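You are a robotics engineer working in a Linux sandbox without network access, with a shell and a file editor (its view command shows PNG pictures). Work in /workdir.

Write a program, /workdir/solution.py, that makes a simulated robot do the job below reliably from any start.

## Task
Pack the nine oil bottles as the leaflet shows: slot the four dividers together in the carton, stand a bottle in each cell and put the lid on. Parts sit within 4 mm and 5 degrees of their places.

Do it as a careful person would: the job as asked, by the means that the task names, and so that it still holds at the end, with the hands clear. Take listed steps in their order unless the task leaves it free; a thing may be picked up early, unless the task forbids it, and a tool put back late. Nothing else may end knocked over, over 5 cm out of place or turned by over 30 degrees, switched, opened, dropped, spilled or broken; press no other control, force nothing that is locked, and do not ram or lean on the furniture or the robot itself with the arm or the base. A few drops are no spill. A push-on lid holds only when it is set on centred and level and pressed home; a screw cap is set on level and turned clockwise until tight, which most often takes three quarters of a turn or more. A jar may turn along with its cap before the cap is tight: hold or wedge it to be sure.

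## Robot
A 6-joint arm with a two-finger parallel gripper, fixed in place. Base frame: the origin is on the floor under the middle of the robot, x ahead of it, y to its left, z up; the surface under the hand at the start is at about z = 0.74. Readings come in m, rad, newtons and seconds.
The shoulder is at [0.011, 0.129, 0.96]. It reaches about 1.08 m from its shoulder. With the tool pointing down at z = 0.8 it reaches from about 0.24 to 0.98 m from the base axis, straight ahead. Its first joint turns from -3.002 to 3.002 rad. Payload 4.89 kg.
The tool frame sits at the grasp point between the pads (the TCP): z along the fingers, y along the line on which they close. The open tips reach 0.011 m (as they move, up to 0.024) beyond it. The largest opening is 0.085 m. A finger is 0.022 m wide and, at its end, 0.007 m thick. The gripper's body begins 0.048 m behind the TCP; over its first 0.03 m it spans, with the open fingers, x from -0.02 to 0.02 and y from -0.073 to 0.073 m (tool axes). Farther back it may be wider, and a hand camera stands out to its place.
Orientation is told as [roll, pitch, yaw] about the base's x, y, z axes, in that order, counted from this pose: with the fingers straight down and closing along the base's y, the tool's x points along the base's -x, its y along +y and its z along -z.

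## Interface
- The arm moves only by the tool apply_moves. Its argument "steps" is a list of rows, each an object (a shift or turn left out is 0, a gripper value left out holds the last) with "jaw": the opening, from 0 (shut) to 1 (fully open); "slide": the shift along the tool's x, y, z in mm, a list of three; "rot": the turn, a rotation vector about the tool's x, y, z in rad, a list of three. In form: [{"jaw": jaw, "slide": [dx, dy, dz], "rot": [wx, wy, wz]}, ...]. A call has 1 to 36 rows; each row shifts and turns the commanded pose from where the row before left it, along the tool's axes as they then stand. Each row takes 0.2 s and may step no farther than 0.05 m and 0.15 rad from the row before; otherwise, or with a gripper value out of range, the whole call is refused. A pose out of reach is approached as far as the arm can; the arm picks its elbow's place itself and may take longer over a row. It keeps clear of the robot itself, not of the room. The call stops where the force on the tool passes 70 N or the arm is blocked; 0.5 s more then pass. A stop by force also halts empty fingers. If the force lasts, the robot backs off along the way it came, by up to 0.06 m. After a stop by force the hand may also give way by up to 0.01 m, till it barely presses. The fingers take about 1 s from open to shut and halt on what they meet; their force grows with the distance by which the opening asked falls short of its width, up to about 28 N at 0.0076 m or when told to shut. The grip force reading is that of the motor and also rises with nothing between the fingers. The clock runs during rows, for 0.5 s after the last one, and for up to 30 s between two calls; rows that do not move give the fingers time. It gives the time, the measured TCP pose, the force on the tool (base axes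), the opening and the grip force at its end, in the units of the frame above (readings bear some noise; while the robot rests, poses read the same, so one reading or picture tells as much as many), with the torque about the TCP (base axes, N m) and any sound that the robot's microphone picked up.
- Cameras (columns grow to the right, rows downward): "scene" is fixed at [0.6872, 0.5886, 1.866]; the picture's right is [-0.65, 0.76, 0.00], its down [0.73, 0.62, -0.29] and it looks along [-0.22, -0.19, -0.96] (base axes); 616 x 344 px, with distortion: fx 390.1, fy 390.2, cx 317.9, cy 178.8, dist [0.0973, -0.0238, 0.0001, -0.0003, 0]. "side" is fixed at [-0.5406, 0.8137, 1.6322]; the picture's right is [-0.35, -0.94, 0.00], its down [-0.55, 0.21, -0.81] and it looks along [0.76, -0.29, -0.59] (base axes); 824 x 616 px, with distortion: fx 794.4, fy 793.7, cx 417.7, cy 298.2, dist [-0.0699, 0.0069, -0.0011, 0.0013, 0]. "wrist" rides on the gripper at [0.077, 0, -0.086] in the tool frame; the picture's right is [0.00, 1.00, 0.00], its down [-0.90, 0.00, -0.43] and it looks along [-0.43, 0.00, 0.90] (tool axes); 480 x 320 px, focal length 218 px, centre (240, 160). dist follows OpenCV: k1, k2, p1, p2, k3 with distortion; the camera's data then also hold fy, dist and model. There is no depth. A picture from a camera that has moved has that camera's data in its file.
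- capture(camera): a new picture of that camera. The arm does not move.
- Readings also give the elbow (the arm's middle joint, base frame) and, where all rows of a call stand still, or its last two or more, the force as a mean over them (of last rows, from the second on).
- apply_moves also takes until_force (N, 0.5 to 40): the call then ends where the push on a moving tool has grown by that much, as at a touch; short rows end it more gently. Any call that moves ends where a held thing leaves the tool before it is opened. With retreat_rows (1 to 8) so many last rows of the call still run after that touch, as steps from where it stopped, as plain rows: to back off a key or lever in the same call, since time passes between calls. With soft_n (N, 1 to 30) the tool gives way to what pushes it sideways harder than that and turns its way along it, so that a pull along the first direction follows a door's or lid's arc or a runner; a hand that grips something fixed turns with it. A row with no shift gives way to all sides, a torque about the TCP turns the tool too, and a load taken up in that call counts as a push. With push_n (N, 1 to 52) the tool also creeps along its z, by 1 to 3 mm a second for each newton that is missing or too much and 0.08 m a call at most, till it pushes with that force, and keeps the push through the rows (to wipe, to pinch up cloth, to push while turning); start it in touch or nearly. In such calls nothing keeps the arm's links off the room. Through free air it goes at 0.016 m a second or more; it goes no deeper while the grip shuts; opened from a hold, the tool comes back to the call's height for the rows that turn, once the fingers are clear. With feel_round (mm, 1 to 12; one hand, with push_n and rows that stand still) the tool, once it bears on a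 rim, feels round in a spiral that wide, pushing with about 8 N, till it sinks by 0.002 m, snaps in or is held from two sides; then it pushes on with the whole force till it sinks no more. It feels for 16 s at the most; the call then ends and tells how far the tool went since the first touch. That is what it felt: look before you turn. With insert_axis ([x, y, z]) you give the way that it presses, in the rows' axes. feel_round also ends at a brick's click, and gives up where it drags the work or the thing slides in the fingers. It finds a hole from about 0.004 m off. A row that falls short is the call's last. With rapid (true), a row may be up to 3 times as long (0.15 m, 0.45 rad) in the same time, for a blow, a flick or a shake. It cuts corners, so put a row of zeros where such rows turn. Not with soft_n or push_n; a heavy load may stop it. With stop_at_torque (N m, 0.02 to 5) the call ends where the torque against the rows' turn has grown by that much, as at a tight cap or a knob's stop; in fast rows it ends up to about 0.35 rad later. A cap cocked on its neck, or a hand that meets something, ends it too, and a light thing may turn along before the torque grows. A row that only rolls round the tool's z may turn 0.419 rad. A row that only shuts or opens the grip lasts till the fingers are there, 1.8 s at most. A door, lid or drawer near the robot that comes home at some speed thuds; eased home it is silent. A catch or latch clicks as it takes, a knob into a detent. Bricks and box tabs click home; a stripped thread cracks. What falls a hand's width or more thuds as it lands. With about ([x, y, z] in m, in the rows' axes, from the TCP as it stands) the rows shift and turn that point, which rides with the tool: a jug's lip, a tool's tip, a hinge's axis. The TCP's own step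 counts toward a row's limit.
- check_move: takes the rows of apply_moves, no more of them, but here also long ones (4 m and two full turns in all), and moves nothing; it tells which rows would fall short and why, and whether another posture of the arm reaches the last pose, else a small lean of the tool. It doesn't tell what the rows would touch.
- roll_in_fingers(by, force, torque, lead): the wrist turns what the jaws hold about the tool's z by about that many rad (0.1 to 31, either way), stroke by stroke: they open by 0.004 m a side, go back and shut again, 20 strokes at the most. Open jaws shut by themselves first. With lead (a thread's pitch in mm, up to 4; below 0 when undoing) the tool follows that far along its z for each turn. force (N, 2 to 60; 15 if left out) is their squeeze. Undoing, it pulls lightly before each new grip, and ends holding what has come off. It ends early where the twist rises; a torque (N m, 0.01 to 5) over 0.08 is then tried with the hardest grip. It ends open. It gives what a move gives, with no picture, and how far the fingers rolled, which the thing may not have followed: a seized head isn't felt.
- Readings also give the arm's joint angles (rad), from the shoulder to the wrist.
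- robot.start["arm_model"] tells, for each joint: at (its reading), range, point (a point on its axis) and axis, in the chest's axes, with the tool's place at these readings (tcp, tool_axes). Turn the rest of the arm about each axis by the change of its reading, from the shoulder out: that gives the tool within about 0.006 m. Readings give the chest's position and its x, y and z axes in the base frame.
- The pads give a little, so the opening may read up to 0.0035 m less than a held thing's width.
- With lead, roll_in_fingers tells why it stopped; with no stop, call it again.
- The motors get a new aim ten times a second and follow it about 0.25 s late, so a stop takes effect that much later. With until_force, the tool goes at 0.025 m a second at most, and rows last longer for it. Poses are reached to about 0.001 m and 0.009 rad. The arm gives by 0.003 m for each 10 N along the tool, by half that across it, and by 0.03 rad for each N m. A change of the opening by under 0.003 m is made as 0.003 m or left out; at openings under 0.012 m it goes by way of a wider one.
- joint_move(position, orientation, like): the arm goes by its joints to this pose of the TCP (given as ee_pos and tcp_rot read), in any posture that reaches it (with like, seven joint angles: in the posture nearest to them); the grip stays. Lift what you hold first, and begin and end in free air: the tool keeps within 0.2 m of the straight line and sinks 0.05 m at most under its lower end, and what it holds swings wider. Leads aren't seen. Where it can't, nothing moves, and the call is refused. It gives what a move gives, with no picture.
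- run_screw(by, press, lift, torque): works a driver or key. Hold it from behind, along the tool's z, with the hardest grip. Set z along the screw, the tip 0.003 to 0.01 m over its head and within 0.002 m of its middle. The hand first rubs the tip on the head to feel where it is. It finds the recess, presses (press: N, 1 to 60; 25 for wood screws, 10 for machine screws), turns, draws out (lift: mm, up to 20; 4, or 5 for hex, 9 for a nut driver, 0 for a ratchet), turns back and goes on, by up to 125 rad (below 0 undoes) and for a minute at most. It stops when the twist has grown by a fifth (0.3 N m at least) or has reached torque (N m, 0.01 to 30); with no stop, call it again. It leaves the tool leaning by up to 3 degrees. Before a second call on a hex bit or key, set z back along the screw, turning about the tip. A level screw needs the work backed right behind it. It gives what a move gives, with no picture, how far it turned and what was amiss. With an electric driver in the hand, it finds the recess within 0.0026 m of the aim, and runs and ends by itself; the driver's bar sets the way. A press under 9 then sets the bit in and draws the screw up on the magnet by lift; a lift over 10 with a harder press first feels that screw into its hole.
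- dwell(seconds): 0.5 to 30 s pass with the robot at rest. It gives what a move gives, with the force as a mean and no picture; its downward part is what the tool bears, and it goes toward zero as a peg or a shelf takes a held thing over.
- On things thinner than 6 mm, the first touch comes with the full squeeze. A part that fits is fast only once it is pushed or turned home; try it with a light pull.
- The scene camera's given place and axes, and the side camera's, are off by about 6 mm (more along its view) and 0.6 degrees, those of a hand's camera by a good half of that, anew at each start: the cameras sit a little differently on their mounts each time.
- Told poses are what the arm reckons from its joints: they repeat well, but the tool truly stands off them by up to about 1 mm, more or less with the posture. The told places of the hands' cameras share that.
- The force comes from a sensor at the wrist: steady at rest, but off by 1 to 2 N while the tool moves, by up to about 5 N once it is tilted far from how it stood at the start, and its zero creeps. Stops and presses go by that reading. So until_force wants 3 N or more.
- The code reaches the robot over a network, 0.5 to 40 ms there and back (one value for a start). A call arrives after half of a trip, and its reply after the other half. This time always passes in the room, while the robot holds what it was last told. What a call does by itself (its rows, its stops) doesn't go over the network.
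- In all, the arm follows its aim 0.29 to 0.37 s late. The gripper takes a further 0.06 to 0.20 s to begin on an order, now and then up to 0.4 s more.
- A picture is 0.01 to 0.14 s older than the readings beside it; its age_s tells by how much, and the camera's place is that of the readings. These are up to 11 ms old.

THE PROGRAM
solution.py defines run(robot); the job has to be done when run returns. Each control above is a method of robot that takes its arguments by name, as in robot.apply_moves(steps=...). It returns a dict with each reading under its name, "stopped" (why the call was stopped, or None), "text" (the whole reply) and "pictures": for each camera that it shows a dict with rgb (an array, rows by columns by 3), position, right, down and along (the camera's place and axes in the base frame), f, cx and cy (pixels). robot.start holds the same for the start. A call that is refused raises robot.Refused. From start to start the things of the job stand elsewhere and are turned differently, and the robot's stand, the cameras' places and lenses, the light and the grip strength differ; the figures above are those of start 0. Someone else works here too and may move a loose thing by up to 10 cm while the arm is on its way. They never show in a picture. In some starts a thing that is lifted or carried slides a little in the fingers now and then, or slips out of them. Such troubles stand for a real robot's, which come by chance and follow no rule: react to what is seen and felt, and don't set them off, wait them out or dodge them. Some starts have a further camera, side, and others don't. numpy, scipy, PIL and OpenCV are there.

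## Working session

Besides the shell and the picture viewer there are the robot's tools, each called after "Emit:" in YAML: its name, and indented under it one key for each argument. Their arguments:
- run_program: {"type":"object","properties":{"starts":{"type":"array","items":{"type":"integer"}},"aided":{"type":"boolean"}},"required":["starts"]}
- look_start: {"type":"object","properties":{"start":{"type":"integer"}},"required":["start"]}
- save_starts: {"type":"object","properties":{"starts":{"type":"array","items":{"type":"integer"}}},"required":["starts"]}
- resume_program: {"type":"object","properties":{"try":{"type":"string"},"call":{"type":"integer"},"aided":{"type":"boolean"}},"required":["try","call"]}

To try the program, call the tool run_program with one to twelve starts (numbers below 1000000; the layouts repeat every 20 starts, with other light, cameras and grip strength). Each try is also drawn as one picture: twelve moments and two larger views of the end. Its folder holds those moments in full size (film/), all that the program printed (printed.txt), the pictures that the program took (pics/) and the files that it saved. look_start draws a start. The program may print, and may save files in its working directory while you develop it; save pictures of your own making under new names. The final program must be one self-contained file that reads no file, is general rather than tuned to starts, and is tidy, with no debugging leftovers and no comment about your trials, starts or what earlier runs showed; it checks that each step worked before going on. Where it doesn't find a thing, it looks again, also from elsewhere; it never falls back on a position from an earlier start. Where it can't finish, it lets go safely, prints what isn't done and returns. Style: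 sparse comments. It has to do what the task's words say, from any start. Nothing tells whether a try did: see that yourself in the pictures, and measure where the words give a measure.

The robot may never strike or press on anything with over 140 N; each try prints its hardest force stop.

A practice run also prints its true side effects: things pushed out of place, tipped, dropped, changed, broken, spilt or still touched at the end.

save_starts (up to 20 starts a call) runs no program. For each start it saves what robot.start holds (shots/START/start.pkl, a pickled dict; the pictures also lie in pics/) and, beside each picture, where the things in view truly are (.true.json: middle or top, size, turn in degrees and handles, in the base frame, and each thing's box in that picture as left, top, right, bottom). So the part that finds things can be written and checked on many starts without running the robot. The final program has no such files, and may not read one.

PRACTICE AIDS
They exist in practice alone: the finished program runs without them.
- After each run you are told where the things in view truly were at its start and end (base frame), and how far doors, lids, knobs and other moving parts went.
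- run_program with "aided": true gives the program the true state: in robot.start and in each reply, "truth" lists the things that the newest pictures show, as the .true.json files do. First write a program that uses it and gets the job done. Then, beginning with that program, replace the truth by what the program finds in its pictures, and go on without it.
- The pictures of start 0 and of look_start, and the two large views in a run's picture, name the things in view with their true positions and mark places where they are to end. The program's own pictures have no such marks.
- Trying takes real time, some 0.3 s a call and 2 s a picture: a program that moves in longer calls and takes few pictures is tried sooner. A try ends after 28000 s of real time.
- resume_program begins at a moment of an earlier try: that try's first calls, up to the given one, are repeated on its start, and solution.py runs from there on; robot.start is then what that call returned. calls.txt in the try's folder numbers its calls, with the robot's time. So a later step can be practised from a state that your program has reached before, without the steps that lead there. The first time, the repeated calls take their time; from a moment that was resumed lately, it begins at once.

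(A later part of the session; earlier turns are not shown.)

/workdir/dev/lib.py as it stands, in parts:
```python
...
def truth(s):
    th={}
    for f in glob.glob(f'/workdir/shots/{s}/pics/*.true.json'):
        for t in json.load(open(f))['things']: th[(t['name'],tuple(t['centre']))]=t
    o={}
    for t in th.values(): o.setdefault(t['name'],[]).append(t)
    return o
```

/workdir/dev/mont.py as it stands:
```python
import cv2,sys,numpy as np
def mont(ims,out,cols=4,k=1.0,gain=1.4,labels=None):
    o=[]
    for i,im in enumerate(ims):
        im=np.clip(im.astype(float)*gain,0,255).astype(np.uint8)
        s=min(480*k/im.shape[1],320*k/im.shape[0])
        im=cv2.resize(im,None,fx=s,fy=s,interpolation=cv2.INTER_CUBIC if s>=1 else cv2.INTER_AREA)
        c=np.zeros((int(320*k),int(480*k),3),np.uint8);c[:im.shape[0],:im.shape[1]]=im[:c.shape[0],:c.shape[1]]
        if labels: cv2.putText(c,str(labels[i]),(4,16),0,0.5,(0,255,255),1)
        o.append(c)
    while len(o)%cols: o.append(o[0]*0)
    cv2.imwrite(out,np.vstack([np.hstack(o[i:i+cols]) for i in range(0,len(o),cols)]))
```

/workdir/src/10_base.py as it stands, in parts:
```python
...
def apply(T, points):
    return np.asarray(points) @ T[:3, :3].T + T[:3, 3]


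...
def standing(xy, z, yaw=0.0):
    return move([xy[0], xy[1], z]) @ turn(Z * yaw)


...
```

```bash
cd /workdir; ls -R src dev runs | head -80; cat src/10_base.py src/20_view.py
```

```text
dev:
__pycache__
ba.py
ba2.py
col.py
k1.py
k2.py
kin.py
lib.py
mont.py
t1.py
x1.py
x2.py

dev/__pycache__:
kin.cpython-313.pyc

runs:
002_start4
003_start0
004_start0
005_start1

runs/002_start4:
pics

runs/002_start4/pics:
000_scene.json
000_scene.png
000_side.json
000_side.png
000_wrist.json
000_wrist.png

runs/003_start0:
calls.txt
film
film.png
log.pkl
pics
printed.txt
solution.py

runs/003_start0/film:
00_0s.png
01_5s.png
02_5s.png
03_12s.png
04_19s.png
05_25s.png
06_25s.png
07_30s.png
08_36s.png
09_42s.png
10_42s.png
11_44s.png

runs/003_start0/pics:
000_scene.json
000_scene.png
000_side.json
000_side.png
000_wrist.json
000_wrist.png
003_wrist.json
003_wrist.png
007_wrist.json
007_wrist.png
010_wrist.json
010_wrist.png
014_wrist.json
014_wrist.png
017_wrist.json
017_wrist.png
021_wrist.json
021_wrist.png
024_wrist.json
024_wrist.png
028_wrist.json
028_wrist.png
"""Packs nine oil bottles: dividers into the carton, a bottle into each cell, lid on.

Poses are 4 x 4 matrices in the base frame, lengths in metres. A part's frame has its
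origin in the middle of its underside, x along its length and z up.
"""
from collections import namedtuple
from functools import cached_property
from itertools import product

import cv2
import numpy as np
from scipy.linalg import eigh
from scipy.spatial.transform import Rotation

inv, norm = np.linalg.inv, np.linalg.norm
X, Y, Z = np.eye(3)

TABLE = 0.74
CARTON = np.array([0.091, 0.084, 0.072])  # half length, half width, height
WALL, FLOOR, PITCH = 0.003, 0.004, 0.055
PAD_FACE, PAD_TOP = 0.081, 0.066
LONG = np.array([0.087, 0.0015, 0.064])
CROSS = np.array([0.080, 0.0015, 0.064])
STAND_FLOOR, STAND_PITCH = 0.006, 0.034
LID = np.array([0.096, 0.089, 0.070])
HANDLE = np.array([0.051, 0.006, 0.099])
HANDLE_UNDERSIDE = 0.091
BODY_RADIUS, CAP_RADIUS = 0.023, 0.0133
LABEL_TOP, SHOULDER, CAP_FOOT, BOTTLE_TOP = 0.044, 0.054, 0.089, 0.108


class Failed(Exception):
    """A step did not work."""


# ---------------------------------------------------------------- geometry

def move(v):
    T = np.eye(4)
    T[:3, 3] = v
    return T


def turn(v):
    T = np.eye(4)
    T[:3, :3] = cv2.Rodrigues(np.array(v, float))[0]
    return T


def nudge(x):
    return move(x[:3]) @ turn(x[3:6])


def rotvec(T):
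    return Rotation.from_matrix(T[:3, :3]).as_rotvec()


def apply(T, points):
    return np.asarray(points) @ T[:3, :3].T + T[:3, 3]


def unit(v):
    return v / np.maximum(norm(v, axis=-1, keepdims=True), 1e-12)


def wrap(angle, period=2 * np.pi):
    return (angle + period / 2) % period - period / 2


def heading(T):
    return np.arctan2(T[1, 0], T[0, 0])


def standing(xy, z, yaw=0.0):
    return move([xy[0], xy[1], z]) @ turn(Z * yaw)


def apart(A, B):
    """Level distance between two poses."""
    return norm(A[:2, 3] - B[:2, 3])


def lean(T):
    return np.arccos(np.clip(T[2, 2], -1, 1))


def corners(size, foot=0.0):
    return np.array(list(product((-size[0], size[0]), (-size[1], size[1]), (foot, size[2]))))


def ring(radius, z, count=16):
    a = np.linspace(0, 2 * np.pi, count, endpoint=False)
    return np.c_[radius * np.cos(a), radius * np.sin(a), np.full(count, z)]


def ramp(value, low, high):
    return np.clip((value - low) / (high - low), 0, 1)


DOWN = turn(Y * np.pi)
MOUNT = move([0.0768, 0, -0.0865]) @ turn([-0.3488, -0.3488, 1.5424])


# ---------------------------------------------------------------- pictures

class View:
    """A picture with its camera."""

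    def __init__(self, picture):
        self.raw = picture["rgb"].astype(np.float32)
        axes = np.array([picture[k] for k in ("right", "down", "along")]).T
        self.pose = move(picture["position"])
        self.pose[:3, :3] = Rotation.from_matrix(axes).as_matrix()
        self.focal = np.array([picture["f"], picture.get("fy", picture["f"])])
        self.centre = np.array([picture["cx"], picture["cy"]]) - 0.5
        self.dist = picture.get("dist")
        self.free = np.zeros(self.raw.shape[:2], np.float32)
        self.free[2:-2, 2:-2] = 1

    def pixels(self, local):
        """Pixels of points given in the camera's frame."""
        xy = np.clip(local[..., :2] / np.maximum(local[..., 2:], 1e-3), -1.6, 1.6)
        if self.dist is not None:
            r2 = (xy * xy).sum(-1, keepdims=True)
            xy = xy * (1 + self.dist[0] * r2 + self.dist[1] * r2 * r2)
        return xy * self.focal + self.centre

    def project(self, points):
        return self.pixels(apply(inv(self.pose), points))

    def hide(self, points, margin=3):
        """Leave the outline of these points out of later measurements."""
        hull = cv2.convexHull(np.round(self.project(points)).astype(np.int32))
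        cv2.fillConvexPoly(self.free, hull, 0)
        cv2.polylines(self.free, [hull], True, 0, 2 * margin)

    def sees(self, points):
        return sample(self.free, self.project(points)[None])[0] > 0.99

    @cached_property
    def rgb(self):
        """The picture with colour and brightness balanced on the teal table."""
        r, g, b = np.moveaxis(cv2.blur(self.raw, (5, 5)) + 1, 2, 0)
        teal = (r < 0.83 * g) & (b < 1.25 * g) & (b > 0.75 * g) & (g > 45)
        if teal.mean() < 0.04:
            return self.raw
        level = np.median(g[teal])
        cast = np.array([np.median((r / g)[teal]) / 0.67, 1, np.median((b / g)[teal]) / 1.02])
        return self.raw * (np.clip(100 / level, 0.7, 1.5) / cast**0.8).astype(np.float32)

    @cached_property
    def classes(self):
        r, g, b = np.moveaxis(np.log(cv2.GaussianBlur(self.rgb, (0, 0), 0.6) + 4), 2, 0)
        warm, blue = r - g, b - g
        lit = ramp(g, 3.0, 3.5)
        red = ramp(warm, 0.42, 0.6)
        yellow = ramp(blue, -0.55, -0.75) * ramp(g, 3.7, 4.1) * (1 - red)
        brown = ramp(warm, 0.04, 0.13) * (1 - red) * (1 - yellow) * lit
        pink = brown * ramp(blue + 0.5 * warm, -0.12, 0.0) * ramp(warm, 0.12, 0.2)
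        return {
            "table": ramp(warm, -0.12, -0.25),
            "card": brown * ramp(blue, -0.1, -0.2),
            "carton": brown,
            "pink": pink,
            "yellow": yellow,
            "red": red,
            "pale": ramp(np.abs(warm - 0.02), 0.17, 0.1) * ramp(blue, -0.24, -0.16) * ramp(g, 3.7, 4.1),
            "white": ramp(np.abs(warm), 0.17, 0.1) * ramp(blue, -0.24, -0.14) * ramp(g, 4.4, 4.7),
            "bright": r,
        }


def sample(image, uv, method=cv2.INTER_LINEAR):
    return cv2.remap(image, uv.astype(np.float32), None, method)


# ---------------------------------------------------------------- finding parts by their colours

# A pattern is a list of level patches (colour, height, x, y, half length, half width, weight).

def both_ends(colour, z, x, y, half_x, half_y, weight):
    return [(colour, z, s * x, s * y, half_x, half_y, weight / 2) for s in (1, -1)]


def surround(colour, z, size, weight, gap=0.007, half=0.005):
    return (both_ends(colour, z, size[0] + gap, 0, half, size[1], weight / 2)
            + both_ends(colour, z, 0, size[1] + gap, size[0], half, weight / 2))


def box_pattern(colour, size, foot=0.0):
    pattern = []
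    for z in (foot, foot + size[2]):
        pattern += surround(colour, z, size, 0.5, gap=-0.005, half=0.004)
        pattern += surround(colour, z, size, -0.3)
    return pattern


def lid_pattern(foot=0.0):
    return (box_pattern("card", LID, foot)
            + both_ends("card", foot + LID[2], 0, 0.055, 0.08, 0.025, 0.4)
            + [("white", foot + HANDLE[2], 0, 0, 0.047, 0.004, 0.6)])


CARTON_PATTERN = (box_pattern("carton", CARTON)
                  + both_ends("pink", PAD_TOP, 0.0835, 0, 0.003, 0.07, 0.7)
                  + [("table", CARTON[2], 0, 0, 0.08, 0.07, -0.6),
                     ("white", CARTON[2], 0, 0, 0.08, 0.07, -0.6)])

STAND_PATTERN = (
    [(colour, z, 0, y * STAND_PITCH, 0.075, 0.002, 0.125) for z in (0.068, 0.058)
     for colour, y in (("card", -1.5), ("card", -0.5), ("pale", 0.5), ("pale", 1.5))]
    + surround("table", 0.035, (0.087, 0.06), 0.4, gap=0.03, half=0.01))

BOTTLE_PATTERN = [("yellow", BOTTLE_TOP, 0, 0, 0.01, 0.01, 0.5),
                  ("yellow", CAP_FOOT, 0, 0, 0.01, 0.01, 0.5),
                  ("table", SHOULDER, 0, 0, 0.015, 0.015, -0.5),
                  ("white", SHOULDER, 0, 0, 0.015, 0.015, -0.5)]


def divider_pattern(size, foot):
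    z, colour = foot + size[2], "card" if size is LONG else "pale"
    return ([(colour, z, 0, 0, size[0], 0.0008, 1.0), ("bright", z, 0, 0, size[0], 0.0008, 0.8)]
            + both_ends("bright", z, 0, 0.004, size[0], 0.0008, -0.8)
            + both_ends(colour, z, size[0] - 0.005, 0, 0.005, 0.0008, 0.3)
            + both_ends(colour, z, size[0] + 0.006, 0, 0.005, 0.0008, -0.3))


def search(view, pattern, table, centre, reach, cell, yaws, count=1, spacing=0.04):
    """The best places of a pattern within reach of centre, as (score, xy, yaw)."""
    size = max(np.hypot(abs(p[2]) + p[4], abs(p[3]) + p[5]) for p in pattern)
    inner = int(reach / cell)
    outer = inner + int(size / cell) + 2
    steps = np.arange(-outer, outer + 1) * cell
    grid = np.stack(np.meshgrid(steps, steps), -1) + centre
    planes = {}
    for colour, z in {p[:2] for p in pattern}:
        uv = view.project(np.dstack([grid, np.full(grid.shape[:2], table + z)]))
        image = view.classes[colour].astype(np.float32)
        unseen = np.median(image) if colour == "bright" else 0.2
        planes[colour, z] = sample((image - unseen) * view.free, uv) + np.float32(unseen)

    core = slice(outer - inner, outer + inner + 1)
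    offsets = grid[core, core] - centre
    penalty = 10 * (norm(offsets, axis=2) > reach)
    found = []
    for yaw in yaws:
        M = cv2.getRotationMatrix2D((outer, outer), np.degrees(yaw), 1)
        turned = {key: cv2.warpAffine(plane, M, plane.shape) for key, plane in planes.items()}
        score = -penalty.astype(np.float32)
        for colour, z, x, y, half_x, half_y, weight in pattern:
            mean = cv2.blur(turned[colour, z], (2 * int(half_x / cell) + 1, 2 * int(half_y / cell) + 1))
            i, j = round(y / cell), round(x / cell)
            score += weight * mean[core.start + i:core.stop + i, core.start + j:core.stop + j]
        for _ in range(count):
            _, best, _, (j, i) = cv2.minMaxLoc(score)
            found.append((best, centre + turn(Z * yaw)[:2, :2] @ offsets[i, j], yaw))
            cv2.circle(score, (j, i), int(spacing / cell), -10, -1)
    kept = []
    for hit in sorted(found, key=lambda h: -h[0]):
        if len(kept) < count and all(norm(hit[1] - k[1]) > spacing for k in kept):
            kept.append(hit)
    return kept
```

```bash
cd /workdir; cat dev/lib.py dev/kin.py dev/ba2.py dev/x2.py; cat solution.py | head -50
```

```text
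import glob,pickle,json,time,sys,os
sys.path.insert(0,'/workdir/dev')
for _f in sorted(glob.glob('/workdir/src/*.py')): exec(compile(open(_f).read(),_f,'exec'))
from mont import mont
np.set_printoptions(precision=2,suppress=True,linewidth=220)
def truth(s):
    th={}
    for f in glob.glob(f'/workdir/shots/{s}/pics/*.true.json'):
        for t in json.load(open(f))['things']: th[(t['name'],tuple(t['centre']))]=t
    o={}
    for t in th.values(): o.setdefault(t['name'],[]).append(t)
    return o
import numpy as np
from scipy.spatial.transform import Rotation
DOWN = np.diag([-1.0, 1.0, -1.0])
UP = np.array([0.0, 0.0, 1.0])
def turn(v):
    return Rotation.from_rotvec(v).as_matrix()
def rotvec(R):
    return Rotation.from_matrix(R).as_rotvec()
def wrap(a, period=2 * np.pi):
    return (a + period / 2) % period - period / 2
class Kin:
    UPPER, FORE, SIDE, HAND, TOOL = 0.425, 0.392, 0.134, 0.1, 0.242
    def __init__(self, start):
        model = start["arm_model"]
        self.base = np.array(start["chest position"]) + model["point"][0]
        self.range = np.delete(np.array(model["range"]), 2, axis=0)
    def ik(self, p, R):
        z = R[:, 2]
        w = p - self.TOOL * z - self.base
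        q1 = np.arctan2(w[1], w[0]) - np.arcsin(min(1, self.SIDE / np.hypot(w[0], w[1])))
        u, n = np.array([np.cos(q1), np.sin(q1), 0]), np.array([-np.sin(q1), np.cos(q1), 0])
        d = np.cross(z, n); d /= np.linalg.norm(d)
        w = w - self.HAND * d
        r, h = w @ u, w[2]
        c = (r * r + h * h - self.UPPER**2 - self.FORE**2) / (2 * self.UPPER * self.FORE)
        if abs(c) > 1: return None
        q3 = np.arccos(c)
        q2 = np.arctan2(r, h) - np.arctan2(self.FORE * np.sin(q3), self.UPPER + self.FORE * c)
        q4 = q2 + q3 + np.arctan2(d[2], d @ u)
        q5 = np.arccos(z @ n)
        q6 = np.arctan2(R[:, 1] @ d, -R[:, 0] @ d)
        return np.array([q1, q2, q3, q4, q5, q6])
from ba import *
from mont import mont
st,L=pickle.load(open('runs/003_start0/log.pkl','rb'))
T0=frame([0.568,0.452,0.74],turn([0,0,np.radians(-47)]))
d0=[.091,.084,.072,.003,.081,.068,.0275,.002]
for gam in (1,1.5,2.2):
    vs=[(((s['pictures']['wrist']['rgb']/100.)**gam*100/gam).astype(np.float32),told(s['pictures']['wrist'])) for t,s,r in L]
    v=[vs[i] for i in (0,1,2,3,4,5,11,12)]
    print(gam)
    bundle(v,carton,d0,T0,[0,1,2,3,4,5,6,7])
    To,m,d,obs=bundle(v,carton,d0,T0,[3,4,5,6,7])
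def lid(d):
    a,b,h,ha,hb,H=d;L=[];V=[]
    for s in (1,-1):
        L+=[((s*a,-b*.93,h),(s*a,b*.93,h),(s,0,0),RED,30),((-a*.93,s*b,h),(a*.93,s*b,h),(0,s,0),RED,30)];V+=[None,None]
        L+=[((s*a,-b*.93,0),(s*a,b*.93,0),(s,0,0),WARM,15),((-a*.93,s*b,0),(a*.93,s*b,0),(0,s,0),WARM,15)];V+=[lambda c,s=s:s*c[0]>a+.015,lambda c,s=s:s*c[1]>b+.015]
        B=np.array([0,0,1.])
        L+=[((s*ha,-hb*.5,H),(s*ha,hb*.5,H),(s,0,0),B,4),((-ha*.9,s*hb,H),(ha*.9,s*hb,H),(0,s,0),B,20)];V+=[lambda c,s=s:s*c[0]<ha,lambda c,s=s:s*c[1]<hb]
    return L,V
def lid2(d):
    a,b,h,ha,hb,H,H0=d
    L,V=lid(d[:6]);B=np.array([0,0,1.])
    for s in (1,-1): L+=[((-ha*.7,s*hb,H0),(ha*.7,s*hb,H0),(0,s,0),B,20)];V+=[lambda c,s=s:s*c[1]>hb+.01]
    return L,V
Tl=frame([0.822,0.319,0.74],turn([0,0,np.radians(-65)]))
bundle([vs[i] for i in (3,6,8,9,10)],lid2,[.096,.089,.07,.048,.006,.099,.089],Tl,[0,1,2,3,4,5,6],m,mfree=False,prior_z=1e-5)
# bottle profile: overlay
def draw(img,T,P,col,k=4):
    uv=proj(T,np.array(P),np.array([217.6,239.5,159.5]))
    for u in uv: cv2.circle(img,(int((u[0]+.5)*k),int((u[1]+.5)*k)),1,col,-1)
outs=[]
for i,b in ((4,(0.44,0.517)),(12,(0.44,0.517)),(12,(0.449,0.615)),(6,(0.513,0.277)),(3,(0.449,0.615)),(3,(0.44,0.517))):
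    img,Tc=vs[i];Tc=Tc@small(m);c=Tc[:3,3];b=np.array([*b,0.74])
    d=b-c;d[2]=0;d/=np.linalg.norm(d);t=np.array([-d[1],d[0],0])
    Y,Z=np.meshgrid(np.arange(-35,35,.2)/1000,np.arange(135,-25,-.2)/1000)
    P=b+Y[...,None]*t+Z[...,None]*UP
    uv=proj(inv(Tc),P.reshape(-1,3),np.array([217.6,239.5,159.5])).reshape(*Y.shape,2).astype(np.float32)
    o=cv2.remap(L[i][1]['pictures']['wrist']['rgb'][...,::-1].copy(),uv[...,0],uv[...,1],cv2.INTER_CUBIC)
    o=np.clip(o*1.7,0,255).astype(np.uint8)
    for z in range(0,120,10): o[int((135-z)*5),::4]=255
    for y in (-23,-14,14,23): o[::4,int((y+35)*5)]=255
    print(np.degrees(np.arctan2(c[2]-.82,np.linalg.norm((b-c)[:2]))))
    outs.append(o)
cv2.imwrite('v/a.png',np.hstack(outs))
import sys; sys.path.insert(0,'/workdir/dev')
from kin import *
import pickle, time
np.set_printoptions(precision=2,suppress=True,linewidth=200)
def rz(a): return turn([0,0,a])
def ry(a): return turn([0,a,0])
LOG=[]
def pose(r): return np.array(r['ee_pos']), Rotation.from_euler('xyz',r['tcp_rot']).as_matrix()@DOWN
def run(robot):
    st=robot.start; last=[st]; cmd=list(pose(st))
    tr={}
    for t in st['truth']: tr.setdefault(t['name'],[]).append(t)
    def go(p,R,jaw=None,step=0.04,base='cmd',tag='',**kw):
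        p0,Ra=cmd if base=='cmd' else pose(last[0])
        rv=rotvec(Ra.T@R)
        n=int(max(1,np.ceil(np.linalg.norm(p-p0)/step),np.ceil(np.linalg.norm(rv)/0.14)))
        rows=[];Rc=Ra
        for i in range(n):
            rows.append(dict(slide=list(Rc.T@(p-p0)/n*1000),rot=list(rv/n)))
            if jaw is not None: rows[-1]['jaw']=jaw
            Rc=Rc@turn(rv/n)
        r=robot.apply_moves(steps=rows,**kw); last[0]=r; cmd[:]=p,R
        p1,R1=pose(r)
        print(tag,'go',n,(p1-p)*1000,rotvec(R1@R.T)*1000,r['stopped'],'t',r['time'],r['contact_force'],r['grip_width'],r['gripper_force'],r['joint angles'][3])
        return r
    def snap(tag,cam='wrist'):
        r=robot.capture(camera=cam); LOG.append((tag,r,last[0])); return r
    p,R=pose(st)
    for i in range(4): go(p,R,tag='zero')
    for i in range(8): go(p+[0.0003*(i+1),0,0],R,tag='x.3')
    for i in range(6): go(p+[0.0024,0.0003*(i+1),0],R,tag='y.3')
    for i in range(6): go(p+[0.0024,0.0018,0],rz(0.003*(i+1))@R,tag='rz')
    for i in range(10):
        go(np.array([0.55,0.3,1.05])+np.random.uniform(-.1,.1,3),rz(np.random.uniform(-1,1))@ry(np.random.uniform(-.3,.3))@DOWN,tag='big')
    for i in range(3): go(*cmd,tag='zero')
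    for x in [0.85,0.88,0.9,0.91,0.92,0.925,0.93]:
        go(np.array([x,0.2,0.96]),DOWN,tag='far')
    go(np.array([.7,.2,0.96]),DOWN,base='meas')
    for j in [0.6,0.4,0.3,0.2,0.1,0.0,0.25]:
        go(*cmd,jaw=j,tag='jaw %g'%j); snap('jaw')
    print(last[0]['text'])
    d=tr['long divider'][0]; dp=np.array(d['centre']); Rd=rz(np.radians(d['yaw']))@DOWN
    go(dp+[0,0,0.12],Rd); snap('div'); go(dp+[0,0,0.07],Rd); snap('div')
    go(dp+[0,0,0.032],Rd,step=0.01); snap('div')
    r=go(*cmd,jaw=0); print(r['text']); snap('held')
    go(dp+[0,0,0.13],Rd,step=0.02); snap('held'); snap('held','side'); snap('held','scene')
    c=tr['bottle carton'][0]; cp=np.array(c['centre']); Rc=rz(np.radians(c['yaw']))
    t=cp+Rc@[0,0.0275,0]
    t[2]=0.93; go(t,Rc@DOWN); snap('held')
    t=t.copy();t[2]=0.885; go(t,Rc@DOWN); snap('held')
    for z in [0.87,0.85,0.80]:
        t=t.copy();t[2]=z; r=go(t,Rc@DOWN,step=0.005,until_force=5); print(r['text']); snap('ins')
        if r['stopped']: break
    r=go(*cmd,jaw=0.2); snap('rel')
    p,R=pose(r); go(p+[0,0,.12],R,base='meas'); print(snap('rel')['truth'])
    pickle.dump((st,LOG),open('log.pkl','wb'))
import sys; sys.path.insert(0,'/workdir/dev')
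from kin import *
import pickle, time
np.set_printoptions(precision=2,suppress=True,linewidth=200)
def rz(a): return turn([0,0,a])
def ry(a): return turn([0,a,0])
LOG=[]
def pose(r): return np.array(r['ee_pos']), Rotation.from_euler('xyz',r['tcp_rot']).as_matrix()@DOWN
def run(robot):
    st=robot.start; last=[st]; cmd=list(pose(st))
    tr={}
    for t in st['truth']: tr.setdefault(t['name'],[]).append(t)
    def go(p,R,jaw=None,step=0.04,base='cmd',tag='',**kw):
        p0,Ra=cmd if base=='cmd' else pose(last[0])
        rv=rotvec(Ra.T@R)
        n=int(max(1,np.ceil(np.linalg.norm(p-p0)/step),np.ceil(np.linalg.norm(rv)/0.14)))
        rows=[];Rc=Ra
        for i in range(n):
            rows.append(dict(slide=list(Rc.T@(p-p0)/n*1000),rot=list(rv/n)))
            if jaw is not None: rows[-1]['jaw']=jaw
            Rc=Rc@turn(rv/n)
        r=robot.apply_moves(steps=rows,**kw); last[0]=r; cmd[:]=p,R
        p1,R1=pose(r)
        print(tag,'go',n,(p1-p)*1000,rotvec(R1@R.T)*1000,r['stopped'],np.delete(r['joint angles'],2)*1000)
        return r
    def snap(tag,cam='wrist'):
        r=robot.capture(camera=cam); LOG.append((tag,r,last[0])); return r

    p=np.array([0.86,0.134,0.9]);R=DOWN
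    go(p,R)
    for d,n in (([0,1,0],'y'),([1,0,0],'x')):
        for k in list(range(1,15))+list(range(13,-1,-1)):
            go(p+np.array(d)*0.00025*k,R,tag=f'{n}{k*.25:.2f}')
    for k in range(4):
        go(p+[0,0,0.02],R,tag='away'); go(p,R,tag='back')
        go(p+[0,0.02,0],R,tag='away'); go(p,R,tag='back')
```

```bash
cd /workdir; cat dev/ba.py dev/t1.py dev/mont.py; cat runs/004_start0/printed.txt | tail -60 | cut -c1-400
```

```text
import sys; sys.path.insert(0,'/workdir/dev')
from kin import *
import pickle, cv2
from scipy.ndimage import map_coordinates
from scipy.optimize import least_squares
np.set_printoptions(precision=3,suppress=True,linewidth=200)
def frame(p,R=np.eye(3)):
    T=np.eye(4);T[:3,:3]=R;T[:3,3]=p;return T
def small(x): return frame(x[:3],turn(x[3:6]))
inv=np.linalg.inv
RED=np.array([1.,0,0]);WARM=np.array([1.,-1,0])
def told(w):
    C=np.array([w['right'],w['down'],w['along']]).T
    return frame(w['position'],Rotation.from_matrix(C).as_matrix())
def proj(T,P,f):
    Q=P@T[:3,:3].T+T[:3,3]; return Q[:,:2]/Q[:,2:]*f[0]+f[1:3]
def measure(img,uv,n,sig,W):
    t=np.arange(-W-1,W+1.01,0.25); tan=n[:,::-1]*[1,-1]
    prof=0
    for s in (-1,0,1):
        xy=uv[:,None]+t[None,:,None]*n[:,None]+s*tan[:,None]
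        prof=prof+cv2.remap(img,xy[...,0].astype(np.float32),xy[...,1].astype(np.float32),cv2.INTER_CUBIC,borderMode=cv2.BORDER_REPLICATE)/3
    s=(prof*sig[:,None]).sum(2)
    g=s[:,:-6]-s[:,6:]; tt=t[3:-3]
    k=np.clip(g.argmax(1),1,len(tt)-2); i=np.arange(len(k))
    a,b,c=g[i,k-1],g[i,k],g[i,k+1]
    off=tt[k]+0.25*np.clip(0.5*(a-c)/np.minimum(a-2*b+c,-1e-6),-1,1)
    return off,(b>8)&(k>1)&(k<len(tt)-2)
def segs(lst):
    P=[];D=[];O=[];S=[];K=[]
    for j,(a,b,o,s,n) in enumerate(lst):
        a=np.array(a,float);b=np.array(b,float)
        for t in (np.arange(n)+.5)/n: P.append(a+(b-a)*t);D.append(b-a);O.append(o);S.append(s);K.append(j)
    return map(np.array,(P,D,O,S,K))
def carton(d):
    a,b,h,w,pad,ph,g,gw=d; L=[];V=[]
    for s in (1,-1):
        L+=[((s*a,-b*.93,h),(s*a,b*.93,h),(s,0,0),RED,30),((-a*.93,s*b,h),(a*.93,s*b,h),(0,s,0),RED,30)];V+=[None,None]
        L+=[((s*(a-w),-b*.93,h),(s*(a-w),b*.93,h),(-s,0,0),RED,30),((-a*.85,s*(b-w),h),(a*.85,s*(b-w),h),(0,-s,0),RED,30)];V+=[lambda c,s=s:s*c[0]<a-.015,None]
        L+=[((s*a,-b*.93,0),(s*a,b*.93,0),(s,0,0),WARM,15),((-a*.93,s*b,0),(a*.93,s*b,0),(0,s,0),WARM,15)];V+=[lambda c,s=s:s*c[0]>a+.015,lambda c,s=s:s*c[1]>b+.015]
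        L+=[((s*pad,-b*.85,ph),(s*pad,b*.85,ph),(-s,0,0),RED,20)];V+=[None]
        for u in (1,-1):
            for e in (1,-1):
                L+=[((s*pad,u*g+e*gw,0.02),(s*pad,u*g+e*gw,0.058),(0,-e,0),RED,6)];V+=[lambda c,s=s:s*c[0]<0.02]
    return L,V
def bundle(views,model,d0,T0,free,mount0=np.zeros(6),fitf=False,mfree=True,verbose=True,prior_z=1e-3):
    x=np.r_[np.zeros(6),mount0,np.array(d0)[free],217.6,239.5,159.5]
    def unpack(x):
        d=np.array(d0);d[free]=x[12:-3];return T0@small(x[:6]),small(x[6:12]),d,x[-3:]
    for W in (6,3,2,1.5):
        To,M,d,f=unpack(x);obs=[]
        L,V=model(d);P,D,O,S,K=segs(L)
        for img,Tc in views:
            T=inv(Tc@M)@To;c=inv(T)[:3,3]
            uv=proj(T,P,f);t=proj(T,P+D*1e-3,f)-uv;n=t[:,::-1]*[1,-1];n/=np.linalg.norm(n,axis=1)[:,None]
            n*=np.sign(((proj(T,P+O*1e-4,f)-uv)*n).sum(1))[:,None]
            off,ok=measure(img,uv,n,S,W)
            ok&=np.array([V[k] is None or V[k](c) for k in K])&(uv>3).all(1)&(uv<[476,316]).all(1)
            obs.append((ok,uv+n*off[:,None],n))
        def res(x,split=False):
            To,M,d,f=unpack(x);P=next(iter(segs(model(d)[0])));r=[]
            for (img,Tc),(ok,q,n) in zip(views,obs):
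                r.append(((proj(inv(Tc@M)@To,P,f)-q)*n).sum(1)[ok])
            if split: return r
            return np.concatenate(r+[x[2:3]/prior_z,x[3:5]/1e-4,(x[6:12]-mount0)/(0.005 if mfree else 1e-6),(x[-3:]-[217.6,239.5,159.5])/(5 if fitf else 1e-4),(x[12:-3]-np.array(d0)[free])/.01])
        x=least_squares(res,x,loss='cauchy',f_scale=max(.3,W/4),x_scale='jac').x
    To,M,d,f=unpack(x)
    if verbose:
        print('pos',To[:3,3]*1000,'yaw',np.degrees(rotvec(To[:3,:3])[2]),'mount',x[6:12]*1000,'dims',d*1000,'f',f)
        print('  mad',[round(float(np.median(np.abs(r))),2) for r in res(x,True)],[len(r) for r in res(x,True)])
    return To,x[6:12],d,obs
if __name__=='__main__':
    st,L=pickle.load(open('runs/003_start0/log.pkl','rb'))
    MOUNT=frame([0.0768,0,-0.0865],turn([-0.3488,-0.3488,1.5424]))
    vs=[(s['pictures']['wrist']['rgb'].astype(np.float32),told(s['pictures']['wrist'])) for t,s,r in L]
    vs2=[]
    for (img,Tc),(t,s,r) in zip(vs,L):
        T=Tc@inv(MOUNT); print((T[:3,3]-r['ee_pos'])*1000); T[:3,3]=r['ee_pos']; vs2.append((img,T@MOUNT))
    T0=frame([0.568,0.452,0.74],turn([0,0,np.radians(-47)]))
    d0=[.091,.084,.072,.003,.081,.068,.0275,.002]
    for v in (vs,vs2):
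        v=[v[i] for i in (0,1,2,3,4,5,11,12)]
        bundle(v,carton,d0,T0,[3,4,5,6,7])
        bundle(v,carton,d0,T0,[0,1,2,3,4,5,6,7])
        bundle(v,carton,d0,T0,[3,4,5,6,7],fitf=True)
from lib import *
for s in map(int,sys.argv[1:]) if sys.argv[1:] else range(20):
    d=pickle.load(open(f'/workdir/shots/{s}/start.pkl','rb'));t=truth(s);v=View(d['pictures']['scene'])
    c=np.array([0.68,0.42]);t0=time.time();out=f'{s:2d}'
    ds=t['long divider']+t['cross divider']
    st=dict(centre=np.mean([x['centre'] for x in ds],0),yaw=ds[0]['yaw'])
    for pat,tt,per in ((CARTON_PATTERN,t['bottle carton'][0],np.pi),(lid_pattern(),t['carton lid'][0],np.pi),(STAND_PATTERN,st,2*np.pi)):
        h=search(v,pat,TABLE,c,0.65,0.004,np.arange(0,per,np.radians(5)),count=2,spacing=.12)
        out+=' | %.2f (%.2f) %s %5.1f'%(h[0][0],h[1][0],((h[0][1]-tt['centre'][:2])*1000).round().astype(int),np.degrees(wrap(h[0][2]-np.radians(tt['yaw']),per)))
    h=search(v,BOTTLE_PATTERN,TABLE,c,0.7,0.003,[0],count=11)
    B=np.array([b['centre'][:2] for b in t['oil bottle']])
    print(out,'|',' '.join('%.2f/%d'%(x[0],norm(B-x[1],axis=1).min()*1000) for x in h[5:]),round(time.time()-t0,1))
import cv2,sys,numpy as np
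def mont(ims,out,cols=4,k=1.0,gain=1.4,labels=None):
    o=[]
    for i,im in enumerate(ims):
        im=np.clip(im.astype(float)*gain,0,255).astype(np.uint8)
        s=min(480*k/im.shape[1],320*k/im.shape[0])
        im=cv2.resize(im,None,fx=s,fy=s,interpolation=cv2.INTER_CUBIC if s>=1 else cv2.INTER_AREA)
        c=np.zeros((int(320*k),int(480*k),3),np.uint8);c[:im.shape[0],:im.shape[1]]=im[:c.shape[0],:c.shape[1]]
        if labels: cv2.putText(c,str(labels[i]),(4,16),0,0.5,(0,255,255),1)
        o.append(c)
    while len(o)%cols: o.append(o[0]*0)
    cv2.imwrite(out,np.vstack([np.hstack(o[i:i+cols]) for i in range(0,len(o),cols)]))
 go 1 [ 1.  -0.8  2.4] [-2.73  2.92  2.3 ] None t 67.5 [-0.2, -0.3, 0.1] 0.0028 23.1 1.878
time: 67.5
ee_pos: [0.638, 0.1122, 0.8124]
tcp_rot: [-0.004, 0.0, -0.818]
contact_force: [-0.2, -0.3, 0.1]
mean force: [-0.22, -0.28, 0.15]
moment: [0.06, -0.04, 0.02]
grip_width: 0.0028
gripper_force: 23.1
joint angles: [-0.037, 0.49, 0.0, 1.878, 2.365, 1.573, 0.78]
elbow: [0.26, -0.0, 1.335]
joints allow a turn about the tool's z of: [2.269, -3.84]
chest position: [-0.0002, 0.0001, 0.9599]
chest axes: [[1.0, 0.0, 0.0], [0.0, 1.0, 0.0], [0.0, 0.0, 1.0]]
 go 5 [ 1.2 -0.5  2.3] [-2.73  2.92  2.3 ] None t 69.2 [0.1, -0.2, 0.3] 0.0028 23.0 1.789
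 go 10 [ 1.49 -1.35  2.2 ] [-1.27  4.29  2.31] None t 72.8 [0.2, -0.6, -0.1] 0.0028 22.9 1.37
 go 2 [ 0.89 -0.85  1.5 ] [-1.27  4.29  2.31] None t 74.8 [0.4, 0.2, 0.2] 0.0028 23.1 1.424
 go 4 [ 0.79 -0.65  1.8 ] [-1.27  4.29  2.31] None t 76.3 [-0.1, 0.6, 0.6] 0.0028 22.8 1.438
time: 76.3
ee_pos: [0.5889, 0.4701, 0.8718]
tcp_rot: [-0.004, 0.002, -0.818]
contact_force: [-0.1, 0.6, 0.6]
moment: [-0.06, -0.02, 0.01]
grip_width: 0.0028
gripper_force: 22.8
joint angles: [0.536, 0.634, 0.0, 1.438, 2.068, 1.571, 1.354]
elbow: [0.273, 0.1349, 1.3022]
joints allow a turn about the tool's z of: [1.571, -4.363]
chest position: [-0.0002, 0.0001, 0.9599]
chest axes: [[1.0, 0.0, 0.0], [0.0, 1.0, 0.0], [0.0, 0.0, 1.0]]
 go 5 [ 0.19 -0.85  1.9 ] [-1.27  4.29  2.31] None t 78.0 [-0.1, 0.7, 0.6] 0.0028 23.1 1.457
time: 78.0
ee_pos: [0.5883, 0.4699, 0.8519]
tcp_rot: [-0.004, 0.002, -0.818]
contact_force: [-0.1, 0.7, 0.6]
moment: [-0.08, -0.01, 0.01]
grip_width: 0.0028
gripper_force: 23.1
joint angles: [0.536, 0.656, 0.0, 1.457, 2.11, 1.571, 1.354]
elbow: [0.2789, 0.138, 1.2971]
joints allow a turn about the tool's z of: [1.571, -4.363]
chest position: [-0.0002, 0.0001, 0.9599]
chest axes: [[1.0, 0.0, 0.0], [0.0, 1.0, 0.0], [0.0, 0.0, 1.0]]
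 go 10 [ 0.69 -0.65 15.5 ] [-1.27  4.29  2.31] stopped in row 10: the force on the tool changed by as much as was asked; the commanded pose now lies on the row's line, as far along as the tool got t 80.5 [0.3, 0.0, 0.6] 0.0028 22.9 1.482
time: 80.5
ee_pos: [0.5888, 0.4701, 0.8155]
tcp_rot: [-0.004, 0.002, -0.818]
contact_force: [0.3, 0.0, 0.6]
moment: [0.0, 0.05, 0.01]
grip_width: 0.0028
gripper_force: 22.9
joint angles: [0.536, 0.705, 0.0, 1.482, 2.182, 1.571, 1.354]
elbow: [0.293, 0.1468, 1.2842]
joints allow a turn about the tool's z of: [1.571, -4.363]
chest position: [-0.0002, 0.0001, 0.9599]
chest axes: [[1.0, 0.0, 0.0], [0.0, 1.0, 0.0], [0.0, 0.0, 1.0]]
stopped in row 10: the force on the tool changed by as much as was asked; the commanded pose now lies on the row's line, as far along as the tool got
 go 1 [-0.21 -1.05 15.3 ] [-1.27  4.29  2.31] None t 81.7 [-0.2, -0.1, 0.4] 0.0168 0.1 1.485
 go 3 [0.4 0.4 0.3] [ 1.37 -1.46 -0.  ] None t 83.0 [0.6, -0.1, 0.4] 0.0168 0.1 1.368
[{'name': 'bottle carton', 'centre': [0.567, 0.452, 0.776], 'size': [0.182, 0.168, 0.072], 'yaw': -47.0, 'tilt': 0, 'foot_top_z': [0.74, 0.812]}, {'name': 'long divider', 'centre': [0.587, 0.47, 0.776], 'size': [0.174, 0.003, 0.064], 'yaw': -47.0, 'tilt': 0, 'foot_top_z': [0.744, 0.808]}, {'name': 'cross divider', 'centre': [0.687, 0.159, 0.778], 'size': [0.16, 0.003, 0.064], 'yaw': -47.0, 'tilt':
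```

View /workdir/start0/pics/000_side.png

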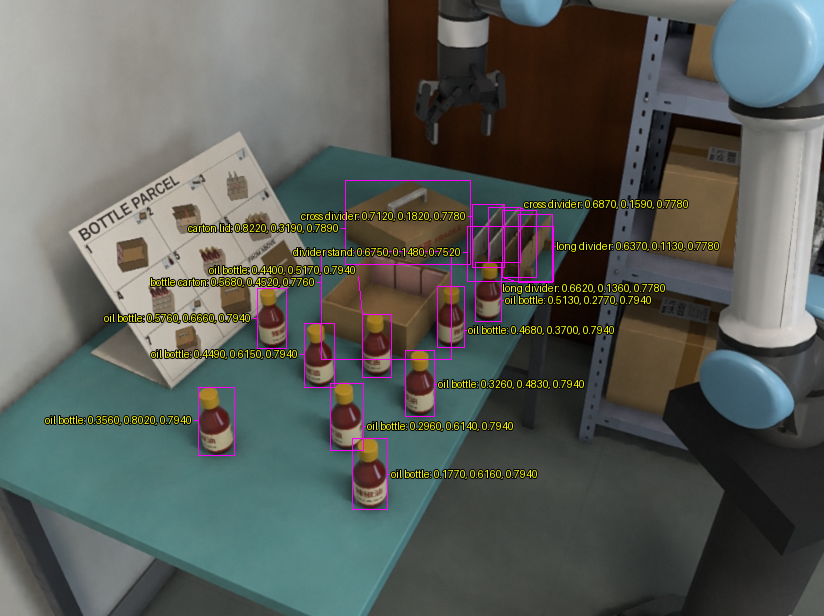

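View /workdir/start0/pics/000_scene.png

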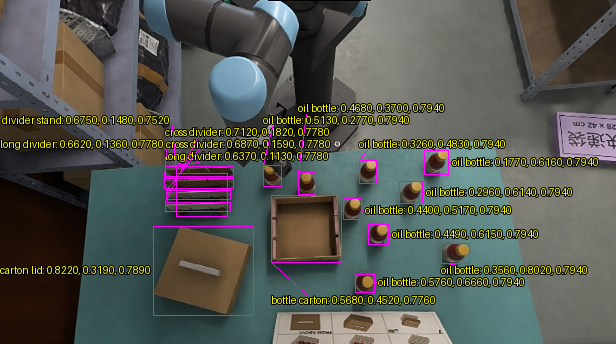

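```bash
cd /workdir; cat > dev/plan.py <<'E'
from lib import *
ims=[]
for s in range(20):
    t=truth(s); d=pickle.load(open(f'/workdir/shots/{s}/start.pkl','rb'))
    im=np.full((520,400,3),255,np.uint8)
    k=330
    def px(p): return (int(20+p[0]*k),int(380-p[1]*k))
    for r in (0.8,0.9,1.0): cv2.circle(im,px((0.06,0)),int(r*k),(200,200,200),1)
    cv2.circle(im,px((0.06,0)),4,(0,0,0),-1)
    for n,l in t.items():
        for o in l:
            c=np.array(o['centre'][:2]); 
            if n=='oil bottle': cv2.circle(im,px(c),int(.023*k),(0,0,200),-1); continue
            T=standing(c,0,np.radians(o['yaw'])); a,b=np.array(o['size'][:2])/2
            P=apply(T,[[a,b,0],[-a,b,0],[-a,-b,0],[a,-b,0]])
            cv2.polylines(im,[np.array([px(p) for p in P])],True,(0,100,0) if 'lid' in n else (100,50,0),1)
            if 'lid' in n or n=='bottle carton': P=apply(T,[[.05,0,0],[-.05,0,0]]); cv2.line(im,px(P[0]),px(P[1]),(0,0,0),2)
    cv2.drawMarker(im,px(d['ee_pos']),(255,0,255),0,10)
    cv2.putText(im,f"{s} z{d['ee_pos'][2]:.2f}",(5,20),0,.6,(0,0,0),1)
    ims.append(im[:440]); 
    if s==0: print(t.keys())
cv2.imwrite('/workdir/v/plan.png',np.vstack([np.hstack(ims[i:i+5]) for i in range(0,20,5)]))
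E
cd dev; python plan.py
```

```text
dict_keys(['bottle carton', 'long divider', 'cross divider', 'oil bottle', 'carton lid', 'divider stand'])
```

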